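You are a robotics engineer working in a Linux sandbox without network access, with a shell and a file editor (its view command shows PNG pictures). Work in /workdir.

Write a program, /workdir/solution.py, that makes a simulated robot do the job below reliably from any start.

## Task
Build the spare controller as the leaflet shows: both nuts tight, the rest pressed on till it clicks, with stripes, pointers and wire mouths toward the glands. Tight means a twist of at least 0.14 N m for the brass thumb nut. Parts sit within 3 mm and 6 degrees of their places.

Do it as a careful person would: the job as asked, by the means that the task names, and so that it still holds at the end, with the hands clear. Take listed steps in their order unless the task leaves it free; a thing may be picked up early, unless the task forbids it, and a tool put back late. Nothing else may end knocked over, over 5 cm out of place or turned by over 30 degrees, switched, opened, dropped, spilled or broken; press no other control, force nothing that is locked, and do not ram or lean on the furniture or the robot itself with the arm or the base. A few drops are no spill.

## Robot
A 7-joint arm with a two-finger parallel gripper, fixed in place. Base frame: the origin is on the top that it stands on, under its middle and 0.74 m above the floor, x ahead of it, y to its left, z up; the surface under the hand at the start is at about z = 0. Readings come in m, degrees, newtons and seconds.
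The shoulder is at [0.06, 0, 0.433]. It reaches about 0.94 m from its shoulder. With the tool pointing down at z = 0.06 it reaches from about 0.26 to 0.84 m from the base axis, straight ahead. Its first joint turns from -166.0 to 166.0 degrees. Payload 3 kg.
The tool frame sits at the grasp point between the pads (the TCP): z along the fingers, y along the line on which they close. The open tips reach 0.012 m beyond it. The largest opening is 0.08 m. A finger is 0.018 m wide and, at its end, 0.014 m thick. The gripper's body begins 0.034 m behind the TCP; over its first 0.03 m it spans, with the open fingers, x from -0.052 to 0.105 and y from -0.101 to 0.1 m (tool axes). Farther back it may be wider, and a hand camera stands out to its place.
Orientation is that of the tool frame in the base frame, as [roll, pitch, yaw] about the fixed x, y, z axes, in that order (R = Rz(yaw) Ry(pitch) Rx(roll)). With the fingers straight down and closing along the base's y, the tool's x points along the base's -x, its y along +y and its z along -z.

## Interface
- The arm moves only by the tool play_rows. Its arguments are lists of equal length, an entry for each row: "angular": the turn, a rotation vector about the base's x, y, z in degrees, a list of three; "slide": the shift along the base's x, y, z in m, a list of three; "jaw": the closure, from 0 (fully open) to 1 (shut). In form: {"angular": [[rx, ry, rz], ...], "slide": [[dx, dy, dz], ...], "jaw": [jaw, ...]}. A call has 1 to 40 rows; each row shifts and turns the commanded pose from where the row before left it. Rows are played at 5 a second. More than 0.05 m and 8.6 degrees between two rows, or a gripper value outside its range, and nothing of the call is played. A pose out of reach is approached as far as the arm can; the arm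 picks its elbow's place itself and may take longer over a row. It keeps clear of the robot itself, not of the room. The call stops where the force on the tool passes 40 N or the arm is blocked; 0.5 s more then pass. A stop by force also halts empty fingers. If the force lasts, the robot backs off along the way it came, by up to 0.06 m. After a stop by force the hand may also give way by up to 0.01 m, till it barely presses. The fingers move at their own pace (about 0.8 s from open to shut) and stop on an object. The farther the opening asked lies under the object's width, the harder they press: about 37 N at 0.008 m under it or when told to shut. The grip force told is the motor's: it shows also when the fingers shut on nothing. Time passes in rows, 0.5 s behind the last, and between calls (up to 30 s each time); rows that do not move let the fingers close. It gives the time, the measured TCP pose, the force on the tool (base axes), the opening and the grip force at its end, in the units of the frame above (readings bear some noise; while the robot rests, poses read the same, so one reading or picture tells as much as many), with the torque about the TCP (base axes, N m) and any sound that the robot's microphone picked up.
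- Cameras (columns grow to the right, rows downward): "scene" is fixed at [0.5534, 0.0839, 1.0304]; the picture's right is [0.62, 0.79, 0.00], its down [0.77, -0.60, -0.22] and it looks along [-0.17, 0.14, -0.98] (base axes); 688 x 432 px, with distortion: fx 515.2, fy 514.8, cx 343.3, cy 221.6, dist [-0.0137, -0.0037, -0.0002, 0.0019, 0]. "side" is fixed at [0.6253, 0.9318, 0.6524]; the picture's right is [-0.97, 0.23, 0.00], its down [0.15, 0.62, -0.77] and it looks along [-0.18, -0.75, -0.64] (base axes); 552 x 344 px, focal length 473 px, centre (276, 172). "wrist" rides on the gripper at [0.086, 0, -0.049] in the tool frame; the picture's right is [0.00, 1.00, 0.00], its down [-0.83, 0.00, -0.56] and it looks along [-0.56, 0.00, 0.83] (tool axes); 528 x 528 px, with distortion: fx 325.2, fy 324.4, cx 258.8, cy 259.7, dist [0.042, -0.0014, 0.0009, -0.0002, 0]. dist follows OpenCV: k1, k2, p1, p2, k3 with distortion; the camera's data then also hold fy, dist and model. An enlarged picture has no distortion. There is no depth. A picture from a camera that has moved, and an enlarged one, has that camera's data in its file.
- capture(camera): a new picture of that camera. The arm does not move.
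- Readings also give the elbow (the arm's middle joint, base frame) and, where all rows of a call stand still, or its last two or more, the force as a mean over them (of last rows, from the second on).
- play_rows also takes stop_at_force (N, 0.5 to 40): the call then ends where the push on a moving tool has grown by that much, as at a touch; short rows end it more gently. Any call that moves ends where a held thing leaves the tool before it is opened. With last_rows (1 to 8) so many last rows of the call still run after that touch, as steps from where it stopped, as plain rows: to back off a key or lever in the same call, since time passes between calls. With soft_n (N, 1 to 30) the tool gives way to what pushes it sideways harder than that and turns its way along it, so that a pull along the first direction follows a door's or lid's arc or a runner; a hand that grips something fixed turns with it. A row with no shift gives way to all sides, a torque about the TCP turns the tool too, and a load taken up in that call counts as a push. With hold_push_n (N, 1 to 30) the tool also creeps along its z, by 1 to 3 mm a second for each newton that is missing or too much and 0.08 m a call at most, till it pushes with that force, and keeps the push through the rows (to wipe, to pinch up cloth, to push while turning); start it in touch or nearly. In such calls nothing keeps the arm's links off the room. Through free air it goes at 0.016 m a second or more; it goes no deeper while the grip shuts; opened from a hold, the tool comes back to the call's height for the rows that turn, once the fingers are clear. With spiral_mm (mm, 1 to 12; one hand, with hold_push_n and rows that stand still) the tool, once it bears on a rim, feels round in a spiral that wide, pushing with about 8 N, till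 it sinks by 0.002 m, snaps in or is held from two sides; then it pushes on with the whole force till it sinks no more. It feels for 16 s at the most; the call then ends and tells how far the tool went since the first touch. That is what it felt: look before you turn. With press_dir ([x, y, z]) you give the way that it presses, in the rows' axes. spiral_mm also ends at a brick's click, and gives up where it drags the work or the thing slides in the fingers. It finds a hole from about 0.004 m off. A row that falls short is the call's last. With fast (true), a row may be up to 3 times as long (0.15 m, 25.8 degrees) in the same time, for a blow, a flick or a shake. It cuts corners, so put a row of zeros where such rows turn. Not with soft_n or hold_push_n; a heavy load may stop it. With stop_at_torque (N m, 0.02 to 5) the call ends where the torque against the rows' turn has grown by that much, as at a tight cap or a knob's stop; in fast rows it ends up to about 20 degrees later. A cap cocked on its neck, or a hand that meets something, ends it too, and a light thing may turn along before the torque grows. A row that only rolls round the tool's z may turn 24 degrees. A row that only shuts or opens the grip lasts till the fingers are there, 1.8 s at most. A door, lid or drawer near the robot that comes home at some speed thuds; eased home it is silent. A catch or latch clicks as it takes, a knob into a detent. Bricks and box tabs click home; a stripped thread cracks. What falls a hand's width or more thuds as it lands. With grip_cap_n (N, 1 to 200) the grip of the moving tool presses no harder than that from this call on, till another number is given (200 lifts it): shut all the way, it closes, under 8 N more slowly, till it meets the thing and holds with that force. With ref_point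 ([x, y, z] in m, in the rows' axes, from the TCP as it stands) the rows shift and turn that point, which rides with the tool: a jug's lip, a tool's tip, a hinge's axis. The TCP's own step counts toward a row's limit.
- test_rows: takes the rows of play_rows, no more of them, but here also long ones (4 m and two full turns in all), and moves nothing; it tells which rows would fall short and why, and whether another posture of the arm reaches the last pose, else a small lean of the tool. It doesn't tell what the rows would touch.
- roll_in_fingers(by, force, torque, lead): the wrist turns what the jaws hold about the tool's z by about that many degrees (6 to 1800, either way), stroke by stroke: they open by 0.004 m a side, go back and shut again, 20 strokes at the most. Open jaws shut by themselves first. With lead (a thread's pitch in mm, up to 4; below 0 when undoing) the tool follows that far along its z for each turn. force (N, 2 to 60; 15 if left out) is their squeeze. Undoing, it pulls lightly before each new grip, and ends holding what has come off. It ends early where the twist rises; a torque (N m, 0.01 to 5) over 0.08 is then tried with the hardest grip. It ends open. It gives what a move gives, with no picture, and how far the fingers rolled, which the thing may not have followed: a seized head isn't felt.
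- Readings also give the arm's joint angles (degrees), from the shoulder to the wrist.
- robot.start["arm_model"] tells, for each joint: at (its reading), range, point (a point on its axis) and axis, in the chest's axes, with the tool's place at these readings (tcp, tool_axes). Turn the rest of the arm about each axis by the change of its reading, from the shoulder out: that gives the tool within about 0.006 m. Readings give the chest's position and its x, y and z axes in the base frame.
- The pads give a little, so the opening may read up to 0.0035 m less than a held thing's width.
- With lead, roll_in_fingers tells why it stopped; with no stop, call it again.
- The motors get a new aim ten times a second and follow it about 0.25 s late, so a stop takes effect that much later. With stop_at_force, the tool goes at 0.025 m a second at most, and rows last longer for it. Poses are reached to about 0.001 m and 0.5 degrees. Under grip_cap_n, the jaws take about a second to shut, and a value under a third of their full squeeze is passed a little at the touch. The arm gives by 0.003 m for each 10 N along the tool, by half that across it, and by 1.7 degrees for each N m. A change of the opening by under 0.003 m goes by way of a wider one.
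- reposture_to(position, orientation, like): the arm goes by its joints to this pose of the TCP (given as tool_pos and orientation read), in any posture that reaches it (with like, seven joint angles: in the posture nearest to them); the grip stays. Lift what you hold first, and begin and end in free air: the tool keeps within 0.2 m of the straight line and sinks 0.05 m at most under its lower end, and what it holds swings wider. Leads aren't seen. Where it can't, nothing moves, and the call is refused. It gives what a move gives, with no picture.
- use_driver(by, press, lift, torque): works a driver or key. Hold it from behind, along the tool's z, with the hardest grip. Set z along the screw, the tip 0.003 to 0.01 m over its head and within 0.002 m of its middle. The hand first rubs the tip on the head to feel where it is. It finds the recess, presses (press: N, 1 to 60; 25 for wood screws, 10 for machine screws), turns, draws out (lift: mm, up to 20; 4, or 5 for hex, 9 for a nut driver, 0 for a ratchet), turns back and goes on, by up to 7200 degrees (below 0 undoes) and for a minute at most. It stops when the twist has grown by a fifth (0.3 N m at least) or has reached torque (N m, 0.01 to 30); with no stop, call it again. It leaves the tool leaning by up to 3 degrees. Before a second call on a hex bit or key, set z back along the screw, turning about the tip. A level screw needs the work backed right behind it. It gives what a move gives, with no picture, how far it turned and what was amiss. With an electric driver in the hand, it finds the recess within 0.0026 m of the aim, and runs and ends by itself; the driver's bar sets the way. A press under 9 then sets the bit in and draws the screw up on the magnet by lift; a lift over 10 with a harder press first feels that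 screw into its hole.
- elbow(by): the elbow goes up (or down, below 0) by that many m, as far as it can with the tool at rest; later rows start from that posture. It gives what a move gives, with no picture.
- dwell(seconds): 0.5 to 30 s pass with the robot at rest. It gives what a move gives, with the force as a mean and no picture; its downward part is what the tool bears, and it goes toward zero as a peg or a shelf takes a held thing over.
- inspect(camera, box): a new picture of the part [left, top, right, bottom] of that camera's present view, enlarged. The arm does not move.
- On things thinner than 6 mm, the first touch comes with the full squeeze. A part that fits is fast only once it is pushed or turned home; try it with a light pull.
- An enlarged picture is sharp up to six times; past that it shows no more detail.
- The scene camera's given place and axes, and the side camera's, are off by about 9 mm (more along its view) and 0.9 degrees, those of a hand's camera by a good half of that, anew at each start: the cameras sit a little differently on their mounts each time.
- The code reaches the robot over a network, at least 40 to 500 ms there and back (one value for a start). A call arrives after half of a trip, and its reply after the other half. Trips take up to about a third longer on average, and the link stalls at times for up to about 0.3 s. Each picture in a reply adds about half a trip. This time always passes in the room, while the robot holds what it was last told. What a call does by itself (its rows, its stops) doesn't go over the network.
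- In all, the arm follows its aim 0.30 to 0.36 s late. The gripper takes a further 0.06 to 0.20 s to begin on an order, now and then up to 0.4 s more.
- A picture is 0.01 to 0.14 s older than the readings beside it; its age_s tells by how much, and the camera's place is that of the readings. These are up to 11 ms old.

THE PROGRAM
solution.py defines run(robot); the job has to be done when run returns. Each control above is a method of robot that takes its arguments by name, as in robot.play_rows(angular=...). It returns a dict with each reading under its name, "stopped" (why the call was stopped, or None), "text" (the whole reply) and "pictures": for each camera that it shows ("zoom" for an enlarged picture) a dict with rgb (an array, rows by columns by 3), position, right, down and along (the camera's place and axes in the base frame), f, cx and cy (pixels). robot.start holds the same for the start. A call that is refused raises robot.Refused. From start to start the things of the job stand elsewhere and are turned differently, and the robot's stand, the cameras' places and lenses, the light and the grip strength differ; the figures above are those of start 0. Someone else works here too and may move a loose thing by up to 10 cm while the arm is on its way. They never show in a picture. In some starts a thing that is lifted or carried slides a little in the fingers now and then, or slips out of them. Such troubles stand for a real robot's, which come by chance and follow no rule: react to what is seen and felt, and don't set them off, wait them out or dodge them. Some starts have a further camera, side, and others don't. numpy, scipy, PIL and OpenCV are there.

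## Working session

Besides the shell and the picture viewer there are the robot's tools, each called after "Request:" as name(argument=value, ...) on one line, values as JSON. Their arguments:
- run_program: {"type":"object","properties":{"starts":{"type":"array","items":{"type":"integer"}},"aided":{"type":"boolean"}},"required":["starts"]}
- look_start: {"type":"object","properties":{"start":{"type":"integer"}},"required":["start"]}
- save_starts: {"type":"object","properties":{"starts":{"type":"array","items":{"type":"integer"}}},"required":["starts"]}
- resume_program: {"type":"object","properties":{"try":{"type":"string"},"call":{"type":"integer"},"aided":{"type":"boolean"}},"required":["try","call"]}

Start 0 reads:
t: 0.0
tool_pos: [0.4945, 0.2621, 0.308]
orientation: [-180.0, 0.0, -180.0]
contact_force: [0.3, -0.5, 0.3]
ft_torque: [-0.02, 0.0, 0.0]
gripper_width: 0.08
grasp_force: 0.1
joint angles: [30.2, 3.2, 0.9, 134.5, -0.1, 42.3, 31.2]
elbow: [0.1472, 0.0518, 0.7444]
chest position: [-0.0, -0.0002, 0.433]
chest axes: [[1.0, -0.0002, 0.0], [0.0002, 1.0, 0.0], [0.0, 0.0, 1.0]]
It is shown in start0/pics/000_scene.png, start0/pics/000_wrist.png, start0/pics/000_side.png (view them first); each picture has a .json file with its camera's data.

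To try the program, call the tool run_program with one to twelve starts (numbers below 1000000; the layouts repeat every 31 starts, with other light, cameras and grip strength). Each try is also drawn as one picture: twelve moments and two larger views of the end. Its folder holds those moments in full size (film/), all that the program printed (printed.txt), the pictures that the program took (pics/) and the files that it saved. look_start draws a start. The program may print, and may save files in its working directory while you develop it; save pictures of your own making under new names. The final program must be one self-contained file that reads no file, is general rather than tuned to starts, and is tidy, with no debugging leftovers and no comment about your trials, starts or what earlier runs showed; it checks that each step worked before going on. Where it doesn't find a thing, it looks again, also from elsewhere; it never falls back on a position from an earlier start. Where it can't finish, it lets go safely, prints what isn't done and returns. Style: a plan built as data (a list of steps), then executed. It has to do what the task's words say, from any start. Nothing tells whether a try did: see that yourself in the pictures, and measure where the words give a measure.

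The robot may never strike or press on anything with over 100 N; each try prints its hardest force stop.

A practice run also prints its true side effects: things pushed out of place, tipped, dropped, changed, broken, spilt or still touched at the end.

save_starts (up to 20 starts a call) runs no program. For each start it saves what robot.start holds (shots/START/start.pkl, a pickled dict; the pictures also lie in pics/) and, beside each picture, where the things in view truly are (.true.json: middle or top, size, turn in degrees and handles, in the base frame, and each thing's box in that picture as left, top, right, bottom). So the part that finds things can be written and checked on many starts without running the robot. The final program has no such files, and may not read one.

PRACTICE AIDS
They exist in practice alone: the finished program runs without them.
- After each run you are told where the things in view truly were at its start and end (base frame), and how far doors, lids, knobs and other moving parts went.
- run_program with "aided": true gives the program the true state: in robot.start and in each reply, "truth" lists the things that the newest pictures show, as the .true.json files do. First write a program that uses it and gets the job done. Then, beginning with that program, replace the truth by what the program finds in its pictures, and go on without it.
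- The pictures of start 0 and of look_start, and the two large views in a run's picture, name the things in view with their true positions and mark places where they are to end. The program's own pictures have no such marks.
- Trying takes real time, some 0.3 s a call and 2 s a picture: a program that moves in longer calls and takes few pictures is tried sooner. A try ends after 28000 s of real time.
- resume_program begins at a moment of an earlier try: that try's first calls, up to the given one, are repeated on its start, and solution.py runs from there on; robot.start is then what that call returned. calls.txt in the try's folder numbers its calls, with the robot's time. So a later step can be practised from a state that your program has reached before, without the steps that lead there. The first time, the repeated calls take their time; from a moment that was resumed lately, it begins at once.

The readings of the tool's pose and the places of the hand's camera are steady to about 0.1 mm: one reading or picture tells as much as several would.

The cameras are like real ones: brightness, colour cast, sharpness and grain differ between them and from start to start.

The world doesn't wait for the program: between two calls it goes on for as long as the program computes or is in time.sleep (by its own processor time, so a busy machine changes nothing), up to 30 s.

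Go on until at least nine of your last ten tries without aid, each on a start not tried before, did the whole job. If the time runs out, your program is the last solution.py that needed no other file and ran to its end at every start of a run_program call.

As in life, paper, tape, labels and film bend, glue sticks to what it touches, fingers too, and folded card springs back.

```bash
cd /workdir; ls -laR . | head -50; cat start0/pics/*.json; nproc; free -g; python3 -c "import cv2, scipy, numpy; print(cv2.__version__, scipy.__version__, numpy.__version__)"
```

```text
.:
total 16
drwxr-xr-x  4 agent agent 4096 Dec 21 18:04 .
drwxr-xr-x 22 root  root  4096 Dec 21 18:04 ..
drwxr-xr-x  2 agent agent 4096 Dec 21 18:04 pics
drwxr-xr-x  3 agent agent 4096 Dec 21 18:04 start0

./pics:
total 8
drwxr-xr-x 2 agent agent 4096 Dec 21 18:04 .
drwxr-xr-x 4 agent agent 4096 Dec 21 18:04 ..

./start0:
total 12
drwxr-xr-x 3 agent agent 4096 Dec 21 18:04 .
drwxr-xr-x 4 agent agent 4096 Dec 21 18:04 ..
drwxr-xr-x 2 agent agent 4096 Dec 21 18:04 pics

./start0/pics:
total 1176
drwxr-xr-x 2 agent agent   4096 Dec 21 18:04 .
drwxr-xr-x 3 agent agent   4096 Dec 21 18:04 ..
-rw-r--r-- 1 agent agent    275 Jan  1  1970 000_scene.json
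-rw-r--r-- 1 agent agent 410361 Jan  1  1970 000_scene.png
-rw-r--r-- 1 agent agent    195 Jan  1  1970 000_side.json
-rw-r--r-- 1 agent agent 340306 Jan  1  1970 000_side.png
-rw-r--r-- 1 agent agent    273 Jan  1  1970 000_wrist.json
-rw-r--r-- 1 agent agent 422904 Jan  1  1970 000_wrist.png
{"position": [0.5534, 0.0839, 1.0304], "right": [0.6195, 0.785, 0.0], "down": [0.7656, -0.6042, -0.221], "along": [-0.1735, 0.1369, -0.9753], "f": 515.2, "cx": 343.3, "cy": 221.6, "fy": 514.8, "dist": [-0.0137, -0.0037, -0.0002, 0.0019, 0], "model": "radial", "age_s": 0.015}{"position": [0.6253, 0.9318, 0.6524], "right": [-0.9727, 0.2322, 0.0], "down": [0.149, 0.624, -0.767], "along": [-0.1781, -0.7461, -0.6416], "f": 472.6, "cx": 276.0, "cy": 172.0, "age_s": 0.046}{"position": [0.4081, 0.262, 0.3577], "right": [0.0004, 1.0, -0.0009], "down": [0.8272, 0.0001, 0.5618], "along": [0.5618, -0.0009, -0.8272], "f": 325.2, "cx": 258.8, "cy": 259.7, "fy": 324.4, "dist": [0.042, -0.0014, 0.0009, -0.0002, 0], "model": "radial", "age_s": 0.032}2
               total        used        free      shared  buff/cache   available
Mem:               3           0           3           0           0           3
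Swap:              0           0           0
4.12.0 1.16.1 2.3.5
```

View /workdir/start0/pics/000_scene.png

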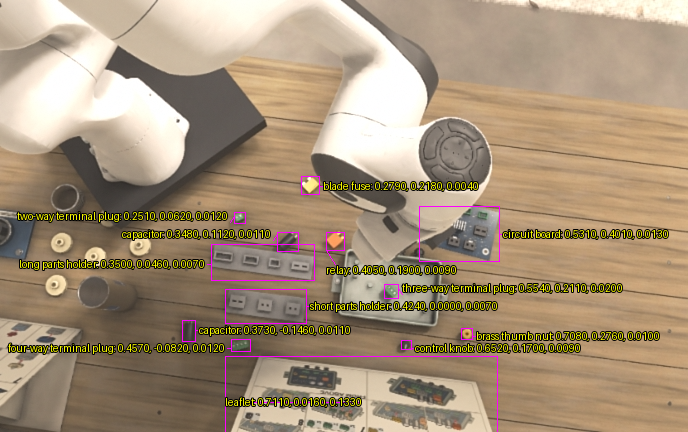

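View /workdir/start0/pics/000_wrist.png

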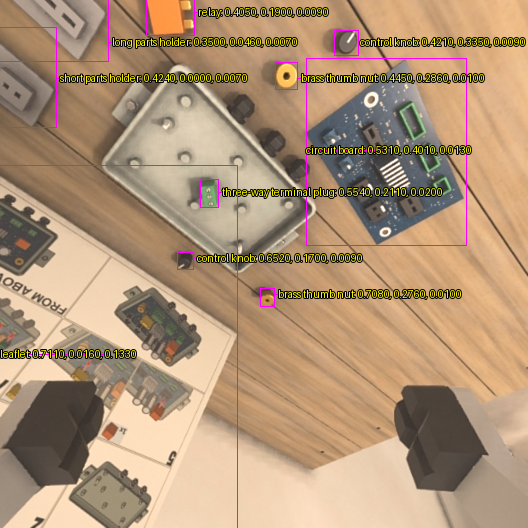

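View /workdir/start0/pics/000_side.png

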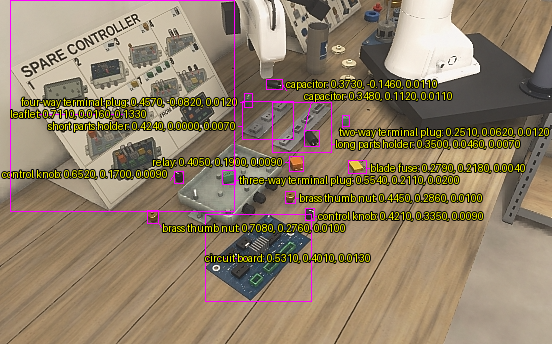

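Request:
save_starts(starts=[0,1,2,3,4,5,6,7,8,9,10,11,12,13,14,15])

```text
shots/0: start.pkl, pics/000_scene.true.json, pics/000_wrist.true.json, pics/000_side.true.json
shots/1: start.pkl, pics/000_scene.true.json, pics/000_wrist.true.json, pics/000_side.true.json
shots/2: start.pkl, pics/000_scene.true.json, pics/000_wrist.true.json, pics/000_side.true.json
shots/3: start.pkl, pics/000_scene.true.json, pics/000_wrist.true.json, pics/000_side.true.json
shots/4: start.pkl, pics/000_scene.true.json, pics/000_wrist.true.json, pics/000_side.true.json
shots/5: start.pkl, pics/000_scene.true.json, pics/000_wrist.true.json, pics/000_side.true.json
shots/6: start.pkl, pics/000_scene.true.json, pics/000_wrist.true.json, pics/000_side.true.json
shots/7: start.pkl, pics/000_scene.true.json, pics/000_wrist.true.json, pics/000_side.true.json
shots/8: start.pkl, pics/000_scene.true.json, pics/000_wrist.true.json, pics/000_side.true.json
shots/9: start.pkl, pics/000_scene.true.json, pics/000_wrist.true.json, pics/000_side.true.json
shots/10: start.pkl, pics/000_scene.true.json, pics/000_wrist.true.json, pics/000_side.true.json
shots/11: start.pkl, pics/000_scene.true.json, pics/000_wrist.true.json, pics/000_side.true.json
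shots/12: start.pkl, pics/000_scene.true.json, pics/000_wrist.true.json, pics/000_side.true.json
shots/13: start.pkl, pics/000_scene.true.json, pics/000_wrist.true.json, pics/000_side.true.json
shots/14: start.pkl, pics/000_scene.true.json, pics/000_wrist.true.json, pics/000_side.true.json
shots/15: start.pkl, pics/000_scene.true.json, pics/000_wrist.true.json, pics/000_side.true.json
```

```bash
cd /workdir; ls -la shots/0 shots/0/pics; cat shots/0/pics/000_scene.true.json; echo; cat shots/0/pics/000_wrist.true.json; echo; python3 -c "
import pickle
d=pickle.load(open('shots/0/start.pkl','rb'))
for k,v in d.items():
    if k=='pictures':
        for c,p in v.items(): print(c,{a:(b.shape if a=='rgb' else b) for a,b in p.items()})
    else: print(k,v)
"
```

```text
shots/0:
total 2260
drwxr-xr-x  3 agent agent    4096 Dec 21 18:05 .
drwxr-xr-x 18 agent agent    4096 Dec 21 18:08 ..
drwxr-xr-x  2 agent agent    4096 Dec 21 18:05 pics
-rw-r--r--  1 agent agent 2300951 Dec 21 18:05 start.pkl

shots/0/pics:
total 1140
drwxr-xr-x 2 agent agent   4096 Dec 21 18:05 .
drwxr-xr-x 3 agent agent   4096 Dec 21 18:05 ..
-rw-r--r-- 1 agent agent    275 Jan  1  1970 000_scene.json
-rw-r--r-- 1 agent agent 396946 Jan  1  1970 000_scene.png
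-rw-r--r-- 1 agent agent   2582 Jan  1  1970 000_scene.true.json
-rw-r--r-- 1 agent agent    195 Jan  1  1970 000_side.json
-rw-r--r-- 1 agent agent 318713 Jan  1  1970 000_side.png
-rw-r--r-- 1 agent agent   2634 Jan  1  1970 000_side.true.json
-rw-r--r-- 1 agent agent    273 Jan  1  1970 000_wrist.json
-rw-r--r-- 1 agent agent 413916 Jan  1  1970 000_wrist.png
-rw-r--r-- 1 agent agent   2484 Jan  1  1970 000_wrist.true.json
{"time_s": 0.0, "things": [{"name": "circuit board", "centre": [0.531, 0.401, 0.013], "size": [0.166, 0.104, 0.026], "yaw": -143.0, "tilt": 0, "foot_top_z": [0.0, 0.026], "box": [419, 206, 499, 261]}, {"name": "capacitor", "centre": [0.373, -0.146, 0.011], "size": [0.022, 0.022, 0.041], "yaw": 50.0, "tilt": 90, "foot_top_z": [-0.004, 0.026], "box": [182, 320, 195, 341]}, {"name": "capacitor", "centre": [0.348, 0.112, 0.011], "size": [0.022, 0.022, 0.041], "yaw": 8.0, "tilt": 90, "foot_top_z": [-0.001, 0.024], "box": [277, 232, 298, 251]}, {"name": "relay", "centre": [0.405, 0.19, 0.009], "size": [0.024, 0.018, 0.032], "yaw": -177.0, "tilt": 90, "foot_top_z": [0.0, 0.018], "box": [326, 232, 344, 250]}, {"name": "blade fuse", "centre": [0.279, 0.218, 0.004], "size": [0.029, 0.009, 0.029], "yaw": 96.0, "tilt": 89, "foot_top_z": [-0.001, 0.009], "box": [301, 176, 319, 194]}, {"name": "two-way terminal plug", "centre": [0.251, 0.062, 0.012], "size": [0.016, 0.014, 0.024], "yaw": 76.0, "tilt": 0, "foot_top_z": [0.0, 0.025], "box": [234, 212, 245, 223]}, {"name": "three-way terminal plug", "centre": [0.554, 0.211, 0.02], "size": [0.024, 0.014, 0.024], "yaw": 6.0, "tilt": 0, "foot_top_z": [0.008, 0.033], "box": [384, 284, 398, 298]}, {"name": "four-way terminal plug", "centre": [0.457, -0.082, 0.012], "size": [0.031, 0.014, 0.024], "yaw": 66.0, "tilt": 0, "foot_top_z":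 [0.0, 0.025], "box": [231, 339, 250, 351]}, {"name": "control knob", "centre": [0.421, 0.335, 0.009], "size": [0.016, 0.015, 0.017], "yaw": -123.0, "tilt": 0, "foot_top_z": [0.0, 0.017]}, {"name": "control knob", "centre": [0.652, 0.17, 0.009], "size": [0.016, 0.015, 0.017], "yaw": 37.0, "tilt": 0, "foot_top_z": [0.0, 0.017], "box": [401, 340, 411, 349]}, {"name": "brass thumb nut", "centre": [0.445, 0.286, 0.01], "size": [0.019, 0.019, 0.019], "yaw": 143.0, "tilt": 0, "foot_top_z": [0.0, 0.019]}, {"name": "brass thumb nut", "centre": [0.708, 0.276, 0.01], "size": [0.019, 0.019, 0.019], "yaw": -28.0, "tilt": 0, "foot_top_z": [0.0, 0.019], "box": [461, 328, 472, 339]}, {"name": "leaflet", "centre": [0.711, 0.016, 0.133], "size": [0.42, 0.193, 0.265], "yaw": -134.0, "tilt": 0, "foot_top_z": [0.0, 0.265], "box": [225, 356, 497, 446]}, {"name": "long parts holder", "centre": [0.35, 0.046, 0.007], "size": [0.204, 0.048, 0.014], "yaw": -135.0, "tilt": 0, "foot_top_z": [0.0, 0.014], "box": [211, 244, 314, 280]}, {"name": "short parts holder", "centre": [0.424, 0.0, 0.007], "size": [0.156, 0.048, 0.014], "yaw": -135.0, "tilt": 0, "foot_top_z": [0.0, 0.014], "box": [225, 289, 306, 323]}]}
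{"time_s": 0.0, "things": [{"name": "circuit board", "centre": [0.531, 0.401, 0.013], "size": [0.166, 0.104, 0.026], "yaw": -143.0, "tilt": 0, "foot_top_z": [0.0, 0.026], "box": [306, 58, 466, 245]}, {"name": "capacitor", "centre": [0.373, -0.146, 0.011], "size": [0.022, 0.022, 0.041], "yaw": 50.0, "tilt": 90, "foot_top_z": [-0.004, 0.026]}, {"name": "capacitor", "centre": [0.348, 0.112, 0.011], "size": [0.022, 0.022, 0.041], "yaw": 8.0, "tilt": 90, "foot_top_z": [-0.001, 0.024]}, {"name": "relay", "centre": [0.405, 0.19, 0.009], "size": [0.024, 0.018, 0.032], "yaw": -177.0, "tilt": 90, "foot_top_z": [0.0, 0.018], "box": [146, -6, 194, 35]}, {"name": "blade fuse", "centre": [0.279, 0.218, 0.004], "size": [0.029, 0.009, 0.029], "yaw": 96.0, "tilt": 89, "foot_top_z": [-0.001, 0.009]}, {"name": "two-way terminal plug", "centre": [0.251, 0.062, 0.012], "size": [0.016, 0.014, 0.024], "yaw": 76.0, "tilt": 0, "foot_top_z": [0.0, 0.025]}, {"name": "three-way terminal plug", "centre": [0.554, 0.211, 0.02], "size": [0.024, 0.014, 0.024], "yaw": 6.0, "tilt": 0, "foot_top_z": [0.008, 0.033], "box": [200, 179, 218, 207]}, {"name": "four-way terminal plug", "centre": [0.457, -0.082, 0.012], "size": [0.031, 0.014, 0.024], "yaw": 66.0, "tilt": 0, "foot_top_z": [0.0, 0.025]}, {"name": "control knob", "centre": [0.421, 0.335, 0.009], "size": [0.016, 0.015, 0.017], "yaw": -123.0, "tilt": 0, "foot_top_z": [0.0, 0.017], "box": [334, 30, 358, 55]}, {"name": "control knob", "centre": [0.652, 0.17, 0.009], "size": [0.016, 0.015, 0.017], "yaw": 37.0, "tilt": 0, "foot_top_z": [0.0, 0.017], "box": [177, 252, 193, 269]}, {"name": "brass thumb nut", "centre": [0.445, 0.286, 0.01], "size": [0.019, 0.019, 0.019], "yaw": 143.0, "tilt": 0, "foot_top_z": [0.0, 0.019], "box": [275, 62, 297, 89]}, {"name":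 "brass thumb nut", "centre": [0.708, 0.276, 0.01], "size": [0.019, 0.019, 0.019], "yaw": -28.0, "tilt": 0, "foot_top_z": [0.0, 0.019], "box": [260, 288, 274, 306]}, {"name": "leaflet", "centre": [0.711, 0.016, 0.133], "size": [0.42, 0.193, 0.265], "yaw": -134.0, "tilt": 0, "foot_top_z": [0.0, 0.265], "box": [-20, 165, 237, 538]}, {"name": "long parts holder", "centre": [0.35, 0.046, 0.007], "size": [0.204, 0.048, 0.014], "yaw": -135.0, "tilt": 0, "foot_top_z": [0.0, 0.014], "box": [-6, -17, 108, 61]}, {"name": "short parts holder", "centre": [0.424, 0.0, 0.007], "size": [0.156, 0.048, 0.014], "yaw": -135.0, "tilt": 0, "foot_top_z": [0.0, 0.014], "box": [-18, 27, 56, 127]}]}
stopped None
text t: 0.0
tool_pos: [0.4945, 0.2621, 0.308]
orientation: [-180.0, 0.0, -180.0]
contact_force: [0.3, -0.5, 0.3]
ft_torque: [-0.02, 0.0, 0.0]
gripper_width: 0.08
grasp_force: 0.1
joint angles: [30.2, 3.2, 0.9, 134.5, -0.1, 42.3, 31.2]
elbow: [0.1472, 0.0518, 0.7444]
chest position: [-0.0, -0.0002, 0.433]
chest axes: [[1.0, -0.0002, 0.0], [0.0002, 1.0, 0.0], [0.0, 0.0, 1.0]]
t 0.0
tool_pos [0.4945, 0.2621, 0.308]
orientation [-180.0, 0.0, -180.0]
contact_force [0.3, -0.5, 0.3]
ft_torque [-0.02, 0.0, 0.0]
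gripper_width 0.08
grasp_force 0.1
joint angles [30.2, 3.2, 0.9, 134.5, -0.1, 42.3, 31.2]
elbow [0.1472, 0.0518, 0.7444]
chest position [-0.0, -0.0002, 0.433]
chest axes [[1.0, -0.0002, 0.0], [0.0002, 1.0, 0.0], [0.0, 0.0, 1.0]]
scene {'position': array([0.5534, 0.0839, 1.0304]), 'right': array([0.6195, 0.785 , 0.    ]), 'down': array([ 0.7656, -0.6042, -0.221 ]), 'along': array([-0.1735,  0.1369, -0.9753]), 'f': 515.2, 'cx': 343.3, 'cy': 221.6, 'fy': 514.8, 'dist': array([-0.0137, -0.0037, -0.0002,  0.0019,  0.    ]), 'model': 'radial', 'age_s': 0.015, 'rgb': (432, 688, 3)}
wrist {'position': array([0.4081, 0.262 , 0.3577]), 'right': array([ 4.e-04,  1.e+00, -9.e-04]), 'down': array([8.272e-01, 1.000e-04, 5.618e-01]), 'along': array([ 0.5618, -0.0009, -0.8272]), 'f': 325.2, 'cx': 258.8, 'cy': 259.7, 'fy': 324.4, 'dist': array([ 0.042 , -0.0014,  0.0009, -0.0002,  0.    ]), 'model': 'radial', 'age_s': 0.032, 'rgb': (528, 528, 3)}
side {'position': array([0.6253, 0.9318, 0.6524]), 'right': array([-0.9727,  0.2322,  0.    ]), 'down': array([ 0.149,  0.624, -0.767]), 'along': array([-0.1781, -0.7461, -0.6416]), 'f': 472.6, 'cx': 276.0, 'cy': 172.0, 'age_s': 0.046, 'rgb': (344, 552, 3)}
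arm_model {'at': [30.2, 3.24, 0.91, 134.49, -0.08, 42.27, 31.18], 'range': [[-164.0, 164.0], [-99.0, 99.0], [-164.0, 164.0], [6.0, 174.0], [-164.0, 164.0], [-33.0, 179.0], [-209.0, 119.0]], 'point': [[0.06, 0.0, 0.0], [0.06, 0.0, 0.0], [0.0755, 0.009, 0.3155], [0.146, 0.0515, 0.3109], [0.4193, 0.2167, 0.0822], [0.4193, 0.2167, 0.0822], [0.4946, 0.2622, -0.0248]], 'axis': [[0.0, 0.0, 1.0], [-0.503, 0.8643, 0.0], [0.0489, 0.0285, 0.9984], [-0.5166, 0.8562, 0.0009], [0.5755, 0.348, -0.74], [-0.5175, 0.8557, 0.0], [0.0, 0.0, -1.0]], 'slides': [False, False, False, False, False, False, False], 'tcp': [0.4946, 0.2622, -0.1248], 'tool_axes': [[-1.0, 0.0003, 0.0], [0.0003, 1.0, 0.0], [0.0, 0.0, -1.0]]}
```

```bash
cd /workdir; python3 -c "
import pickle,cv2,numpy as np
ims=[]
for s in range(12):
    d=pickle.load(open(f'shots/{s}/start.pkl','rb'))
    print(s,d['tool_pos'],d['orientation'],{c:(p['rgb'].shape,p['position'],p['f']) for c,p in d['pictures'].items()})
    im=d['pictures']['scene']['rgb'][:,:,::-1].copy()
    im=cv2.resize(im,(688,432))
    cv2.putText(im,str(s),(5,25),0,1,(0,0,255),2)
    ims.append(im)
cv2.imwrite('pics/m0.png',np.vstack([np.hstack(ims[i:i+3]) for i in range(0,12,3)]))
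"
```

```text
0 [0.4945, 0.2621, 0.308] [-180.0, 0.0, -180.0] {'scene': ((432, 688, 3), array([0.5534, 0.0839, 1.0304]), 515.2), 'wrist': ((528, 528, 3), array([0.4081, 0.262 , 0.3577]), 325.2), 'side': ((344, 552, 3), array([0.6253, 0.9318, 0.6524]), 472.6)}
1 [0.3488, 0.3373, 0.3135] [-180.0, 0.0, -180.0] {'scene': ((432, 688, 3), array([0.6003, 0.2927, 1.0949]), 527.4), 'wrist': ((528, 528, 3), array([0.2631, 0.3377, 0.3633]), 325.2), 'side': ((344, 552, 3), array([0.6997, 0.9364, 0.7583]), 469.8)}
2 [0.4793, 0.0744, 0.2912] [180.0, 0.0, -180.0] {'scene': ((432, 688, 3), array([0.67  , 0.2623, 0.9978]), 496.5), 'wrist': ((528, 528, 3), array([0.3937, 0.074 , 0.3409]), 325.2), 'side': ((344, 552, 3), array([ 1.0507, -0.2793,  0.6267]), 421.6)}
3 [0.3006, 0.381, 0.292] [180.0, 0.0, 180.0] {'scene': ((432, 688, 3), array([ 0.4491, -0.0627,  0.9516]), 585.1), 'wrist': ((528, 528, 3), array([0.215 , 0.3813, 0.3415]), 325.2), 'side': ((344, 552, 3), array([ 1.0778, -0.2144,  1.0105]), 472.6)}
4 [0.5499, 0.104, 0.2569] [-180.0, 0.0, -180.0] {'scene': ((432, 688, 3), array([0.1194, 0.3522, 0.9794]), 445.7), 'wrist': ((528, 528, 3), array([0.4638, 0.1047, 0.3066]), 325.2), 'side': ((344, 552, 3), array([ 1.1391, -0.0949,  1.0371]), 472.6)}
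5 [0.47, 0.1204, 0.2608] [-180.0, 0.0, 180.0] {'scene': ((432, 688, 3), array([0.495 , 0.3447, 1.0814]), 477.7), 'wrist': ((528, 528, 3), array([0.384 , 0.12  , 0.3103]), 325.2), 'side': ((344, 552, 3), array([ 1.0296, -0.1226,  0.8031]), 431.9)}
6 [0.3613, 0.4239, 0.3486] [180.0, 0.0, -180.0] {'scene': ((432, 688, 3), array([-0.0468,  0.3263,  1.0448]), 585.1), 'wrist': ((528, 528, 3), array([0.2751, 0.4235, 0.398 ]), 325.2), 'side': ((344, 552, 3), array([-0.3832,  1.0995,  0.9932]), 472.6)}
7 [0.2881, 0.3905, 0.32] [180.0, 0.0, 180.0] {'scene': ((432, 688, 3), array([ 0.3653, -0.1223,  1.0572]), 548.9), 'wrist': ((528, 528, 3), array([0.2024, 0.3906, 0.3694]), 325.2), 'side': ((344, 552, 3), array([ 1.1158, -0.1229,  0.6911]), 385.0)}
8 [0.343, -0.2659, 0.2899] [-180.0, 0.0, -180.0] {'scene': ((432, 688, 3), array([ 0.5836, -0.9425,  0.6945]), 561.0), 'wrist': ((528, 528, 3), array([ 0.2565, -0.2656,  0.3392]), 325.2), 'side': ((344, 552, 3), array([ 1.3207, -0.748 ,  0.8847]), 472.6)}
9 [0.1939, 0.411, 0.2536] [180.0, 0.0, 180.0] {'scene': ((432, 688, 3), array([0.428 , 0.0536, 0.9791]), 435.5), 'wrist': ((528, 528, 3), array([0.1074, 0.4112, 0.3033]), 325.2), 'side': ((344, 552, 3), array([ 1.0085, -0.1741,  1.1223]), 472.6)}
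10 [0.5146, 0.2205, 0.3517] [-180.0, 0.0, -180.0] {'scene': ((432, 688, 3), array([0.6457, 0.1345, 1.0849]), 495.9), 'wrist': ((528, 528, 3), array([0.428, 0.22 , 0.401]), 325.2), 'side': ((344, 552, 3), array([0.6898, 0.9347, 0.6757]), 422.8)}
11 [0.0258, 0.5185, 0.3543] [180.0, 0.0, -180.0] {'scene': ((432, 688, 3), array([ 0.2506, -0.0391,  1.0039]), 585.1), 'wrist': ((528, 528, 3), array([-0.0599,  0.519 ,  0.4035]), 325.2), 'side': ((344, 552, 3), array([ 0.9943, -0.1357,  0.6022]), 421.2)}
```

View /workdir/pics/m0.png

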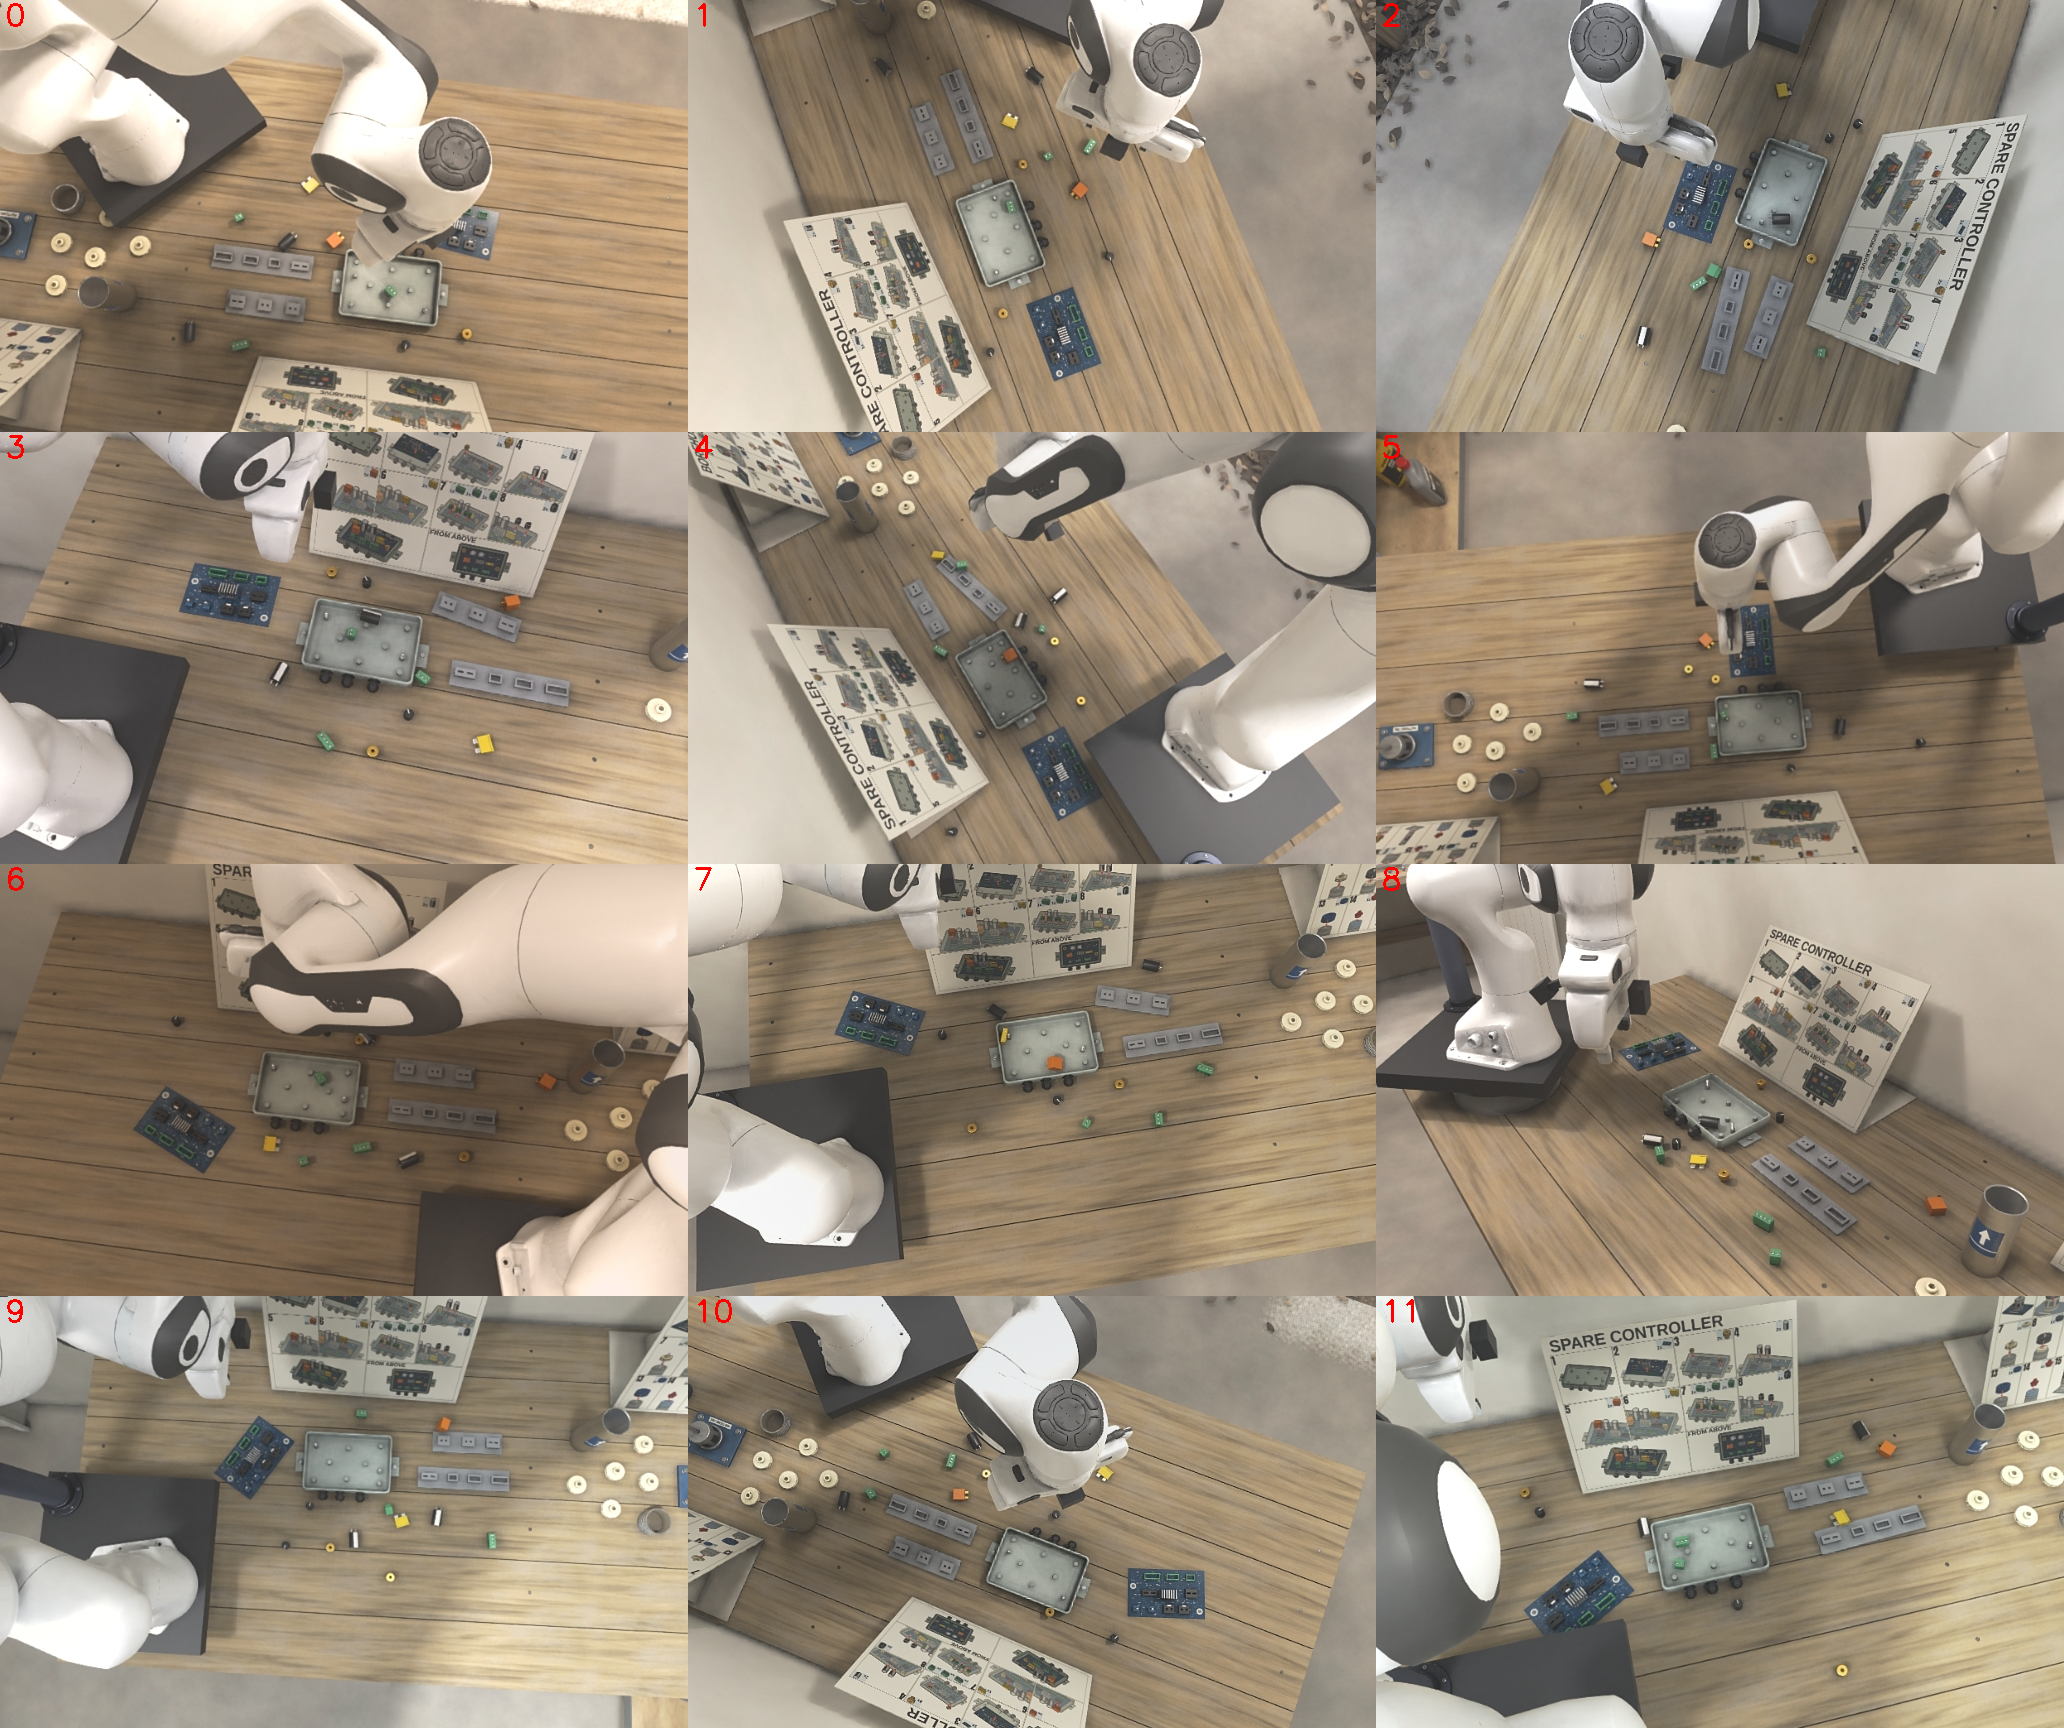

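Request:
save_starts(starts=[16,17,18,19,20,21,22,23,24,25,26,27,28,29,30])

```text
shots/16: start.pkl, pics/000_scene.true.json, pics/000_wrist.true.json, pics/000_side.true.json
shots/17: start.pkl, pics/000_scene.true.json, pics/000_wrist.true.json, pics/000_side.true.json
shots/18: start.pkl, pics/000_scene.true.json, pics/000_wrist.true.json, pics/000_side.true.json
shots/19: start.pkl, pics/000_scene.true.json, pics/000_wrist.true.json, pics/000_side.true.json
shots/20: start.pkl, pics/000_scene.true.json, pics/000_wrist.true.json, pics/000_side.true.json
shots/21: start.pkl, pics/000_scene.true.json, pics/000_wrist.true.json, pics/000_side.true.json
shots/22: start.pkl, pics/000_scene.true.json, pics/000_wrist.true.json, pics/000_side.true.json
shots/23: start.pkl, pics/000_scene.true.json, pics/000_wrist.true.json, pics/000_side.true.json
shots/24: start.pkl, pics/000_scene.true.json, pics/000_wrist.true.json, pics/000_side.true.json
shots/25: start.pkl, pics/000_scene.true.json, pics/000_wrist.true.json, pics/000_side.true.json
shots/26: start.pkl, pics/000_scene.true.json, pics/000_wrist.true.json, pics/000_side.true.json
shots/27: start.pkl, pics/000_scene.true.json, pics/000_wrist.true.json, pics/000_side.true.json
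shots/28: start.pkl, pics/000_scene.true.json, pics/000_wrist.true.json, pics/000_side.true.json
shots/29: start.pkl, pics/000_scene.true.json, pics/000_wrist.true.json, pics/000_side.true.json
shots/30: start.pkl, pics/000_scene.true.json, pics/000_wrist.true.json, pics/000_side.true.json
```

```bash
cd /workdir; cat > tab.py <<'E'
import json,glob,pickle
def truth(s):
    out={}
    for c in ['scene','wrist','side']:
        try: d=json.load(open(f'shots/{s}/pics/000_{c}.true.json'))
        except: continue
        for t in d['things']:
            out[(t['name'],tuple(t.get('centre',t.get('top',[0]))))]=t
    return list(out.values())
if __name__=='__main__':
  for s in range(31):
    T=truth(s)
    print('==',s, end=' ')
    print(' | '.join(f"{t['name'].replace(' terminal plug','').replace('control ','').replace('brass thumb ','').replace('capacitor','cap').replace('blade ','').replace(' parts holder','').replace('circuit ','')} {int(t['centre'][0]*1000)},{int(t['centre'][1]*1000)},{int(t['centre'][2]*1000)} y{int(t['yaw'])} t{t['tilt']}" for t in T))
E
python3 tab.py | head -16
```

```text
== 0 board 531,401,13 y-143 t0 | cap 373,-146,11 y50 t90 | cap 348,112,11 y8 t90 | relay 405,190,9 y-177 t90 | fuse 279,218,4 y96 t89 | two-way 251,62,12 y76 t0 | three-way 554,211,20 y6 t0 | four-way 457,-82,12 y66 t0 | knob 421,335,9 y-123 t0 | knob 652,170,9 y37 t0 | nut 445,286,10 y143 t0 | nut 708,276,10 y-28 t0 | leaflet 711,16,133 y-134 t0 | long 350,46,7 y-135 t0 | short 424,0,7 y-135 t0
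== 1 board 683,418,13 y-136 t0 | cap 325,-162,11 y156 t90 | cap 211,140,11 y162 t90 | relay 402,328,9 y72 t90 | fuse 321,136,4 y90 t89 | two-way 362,240,12 y147 t0 | three-way 491,213,20 y40 t0 | four-way 308,311,12 y-9 t0 | knob 500,440,9 y131 t0 | knob 776,296,9 y142 t0 | nut 695,287,10 y-106 t0 | nut 399,199,10 y-126 t0 | long 350,46,7 y-135 t0
== 2 board 477,136,13 y-177 t0 | cap 465,300,19 y-158 t90 | cap 776,136,11 y98 t90 | relay 595,79,9 y-1 t90 | fuse 199,214,4 y33 t89 | two-way 677,463,12 y-169 t0 | three-way 607,218,7 y-6 t90 | four-way 641,199,12 y-36 t0 | knob 266,338,9 y-48 t0 | knob 215,382,9 y173 t0 | nut 533,262,10 y29 t0 | nut 515,387,10 y-8 t0 | long 686,274,7 y7 t0 | short 650,350,7 y0 t0
== 3 board 155,387,13 y-179 t0 | cap 280,248,11 y-15 t90 | cap 412,384,19 y-96 t90 | relay 653,463,12 y-157 t90 | fuse 637,198,4 y112 t89 | two-way 389,343,20 y91 t0 | three-way 522,289,12 y152 t0 | four-way 384,149,12 y-41 t0 | knob 509,223,9 y-155 t0 | knob 395,456,9 y-146 t0 | nut 329,461,10 y92 t0 | nut 462,149,10 y-55 t0 | leaflet 489,589,133 y-2 t0 | short 601,430,7 y-11 t0
== 4 board 122,279,13 y-4 t0 | cap 457,174,11 y40 t90 | cap 462,70,11 y-168 t90 | relay 395,244,17 y-179 t90 | fuse 711,258,7 y-128 t73 | two-way 410,146,12 y136 t0 | three-way 646,225,18 y66 t0 | four-way 485,369,12 y-154 t0 | knob 136,528,9 y138 t0 | knob 278,383,9 y124 t0 | nut 226,162,10 y-132 t0 | nut 371,138,10 y-15 t0 | long 594,232,7 y14 t0 | short 600,350,7 y0 t0 | impeller 870,265,9 y32 t0
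== 5 board 414,146,13 y-90 t0 | cap 232,356,11 y168 t90 | cap 776,218,11 y-96 t90 | relay 513,141,9 y-141 t90 | fuse 755,446,4 y118 t89 | two-way 489,310,20 y-67 t0 | three-way 826,287,12 y-179 t0 | four-way 517,389,12 y92 t0 | knob 58,407,9 y19 t0 | knob 351,439,9 y-148 t0 | nut 500,231,10 y-28 t0 | nut 560,203,10 y-83 t0 | long 670,315,7 y0 t0 | short 650,400,7 y0 t0
== 6 board 231,663,13 y-114 t0 | cap 217,240,11 y-149 t90 | cap 461,337,11 y-46 t90 | relay 407,-12,9 y153 t90 | fuse 220,491,4 y-179 t89 | two-way 192,427,12 y116 t0 | three-way 355,418,20 y40 t0 | four-way 230,324,12 y108 t0 | knob 464,420,9 y3 t0 | knob 450,727,9 y82 t0 | nut 237,137,10 y50 t0 | nut 449,354,10 y-84 t0 | leaflet 589,440,133 y-90 t0 | short 400,200,7 y-90 t0 | long 315,180,7 y-90 t0
== 7 board 126,349,13 y-26 t0 | cap 370,333,11 y47 t90 | cap 713,383,11 y66 t90 | relay 474,196,20 y-100 t55 | fuse 378,268,22 y70 t3 | two-way 511,68,12 y51 t0 | three-way 651,54,12 y82 t0 | four-way 765,140,12 y-31 t0 | knob 463,125,9 y34 t0 | knob 253,299,9 y158 t0 | nut 289,94,10 y32 t0 | nut 591,136,10 y-78 t0 | leaflet 460,489,133 y0 t0
== 8 board 295,177,13 y-140 t0 | cap 450,-104,19 y83 t90 | cap 351,-158,11 y-98 t90 | relay 839,-263,9 y-170 t90 | fuse 445,-201,4 y-179 t89 | two-way 588,-401,12 y175 t0 | three-way 375,-200,12 y-69 t0 | four-way 567,-335,12 y149 t0 | knob 585,-60,9 y84 t0 | knob 398,-161,9 y31 t0 | nut 495,-238,10 y-133 t0 | nut 542,47,10 y44 t0 | long 626,-251,7 y-45 t0 | short 672,-177,7 y-45 t0
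== 9 board 200,291,13 y-123 t0 | cap 433,119,11 y-175 t90 | cap 613,177,11 y172 t90 | relay 617,381,16 y73 t13 | fuse 535,165,4 y20 t89 | two-way 506,187,7 y14 t90 | three-way 435,398,12 y-1 t0 | four-way 730,129,12 y-85 t0 | knob 332,185,9 y168 t0 | knob 285,95,9 y-13 t0 | nut 383,96,10 y127 t0 | nut 515,39,10 y131 t0 | leaflet 440,540,133 y-2 t0
== 10 board 777,379,13 y-116 t0 | cap 300,132,11 y-85 t90 | cap 306,-188,11 y-125 t90 | relay 399,57,9 y-24 t90 | fuse 483,367,4 y-153 t89 | two-way 242,-63,12 y19 t0 | three-way 317,-124,12 y10 t0 | four-way 321,67,12 y-41 t0 | knob 816,235,9 y-159 t0 | knob 523,231,9 y73 t0 | nut 711,132,10 y141 t0 | nut 379,127,10 y106 t0 | long 421,-25,7 y-135 t0
== 11 board 67,293,13 y30 t0 | cap 203,402,11 y-178 t90 | cap 654,510,11 y-170 t90 | relay 688,458,9 y-139 t90 | fuse 556,337,8 y95 t89 | two-way 252,311,20 y160 t0 | three-way 264,351,20 y179 t0 | four-way 583,454,12 y-162 t0 | knob 336,221,9 y-176 t0 | knob 19,474,9 y117 t0 | nut -3,518,10 y-177 t0 | nut 475,73,10 y67 t0 | leaflet 315,584,133 y-2 t0
== 12 board 107,323,13 y-161 t0 | cap 335,109,11 y155 t90 | cap 440,385,29 y145 t10 | relay 459,208,9 y-171 t90 | fuse 376,323,12 y-150 t89 | two-way 406,217,12 y84 t0 | three-way 799,269,12 y21 t0 | four-way 436,281,20 y0 t0 | knob 297,440,9 y26 t0 | knob 125,438,9 y-127 t0 | nut 488,286,10 y-81 t0 | nut 231,396,10 y-124 t0 | leaflet 234,588,133 y-3 t0 | short 600,400,7 y0 t0 | long 620,315,7 y0 t0
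== 13 board 702,420,13 y5 t0 | cap 632,157,20 y134 t90 | cap 368,272,11 y94 t90 | relay 578,56,9 y-131 t90 | fuse 554,38,4 y-39 t89 | two-way 255,141,12 y102 t0 | three-way 355,180,12 y31 t0 | four-way 466,-125,12 y-139 t0 | knob 428,320,9 y105 t0 | knob 861,177,9 y179 t0 | nut 653,113,10 y82 t0 | nut 569,-10,10 y27 t0
== 14 board 225,91,13 y-40 t0 | cap 554,-247,11 y-77 t90 | cap 770,-95,11 y-42 t90 | relay 590,30,9 y-176 t90 | fuse 797,-271,4 y166 t89 | two-way 481,-239,12 y154 t0 | three-way 310,-144,12 y50 t0 | four-way 506,-17,20 y-167 t0 | knob 453,-110,9 y-64 t0 | knob 373,-72,9 y89 t0 | nut 286,175,10 y-158 t0 | nut 497,-201,10 y159 t0 | long 626,-180,7 y-45 t0 | short 706,-83,7 y-53 t0 | impeller 803,-357,9 y-13 t0
== 15 board 659,339,13 y-110 t0 | cap 648,26,11 y-169 t90 | cap 444,137,11 y38 t90 | relay 384,-101,9 y-55 t90 | fuse 562,126,12 y32 t89 | two-way 225,42,12 y40 t0 | three-way 472,-242,12 y-67 t0 | four-way 319,-72,18 y-122 t0 | knob 500,241,9 y-10 t0 | knob 789,173,9 y-180 t0 | nut 270,9,10 y30 t0 | nut 755,233,10 y179 t0 | pump casing 237,-357,65 y-135 t0 | short 413,-130,7 y-127 t0 | leaflet 724,-119,133 y-136 t0 | impeller 173,-272,9 y-103 t0Exception ignored on flushing sys.stdout:
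BrokenPipeError: [Errno 32] Broken pipe
```

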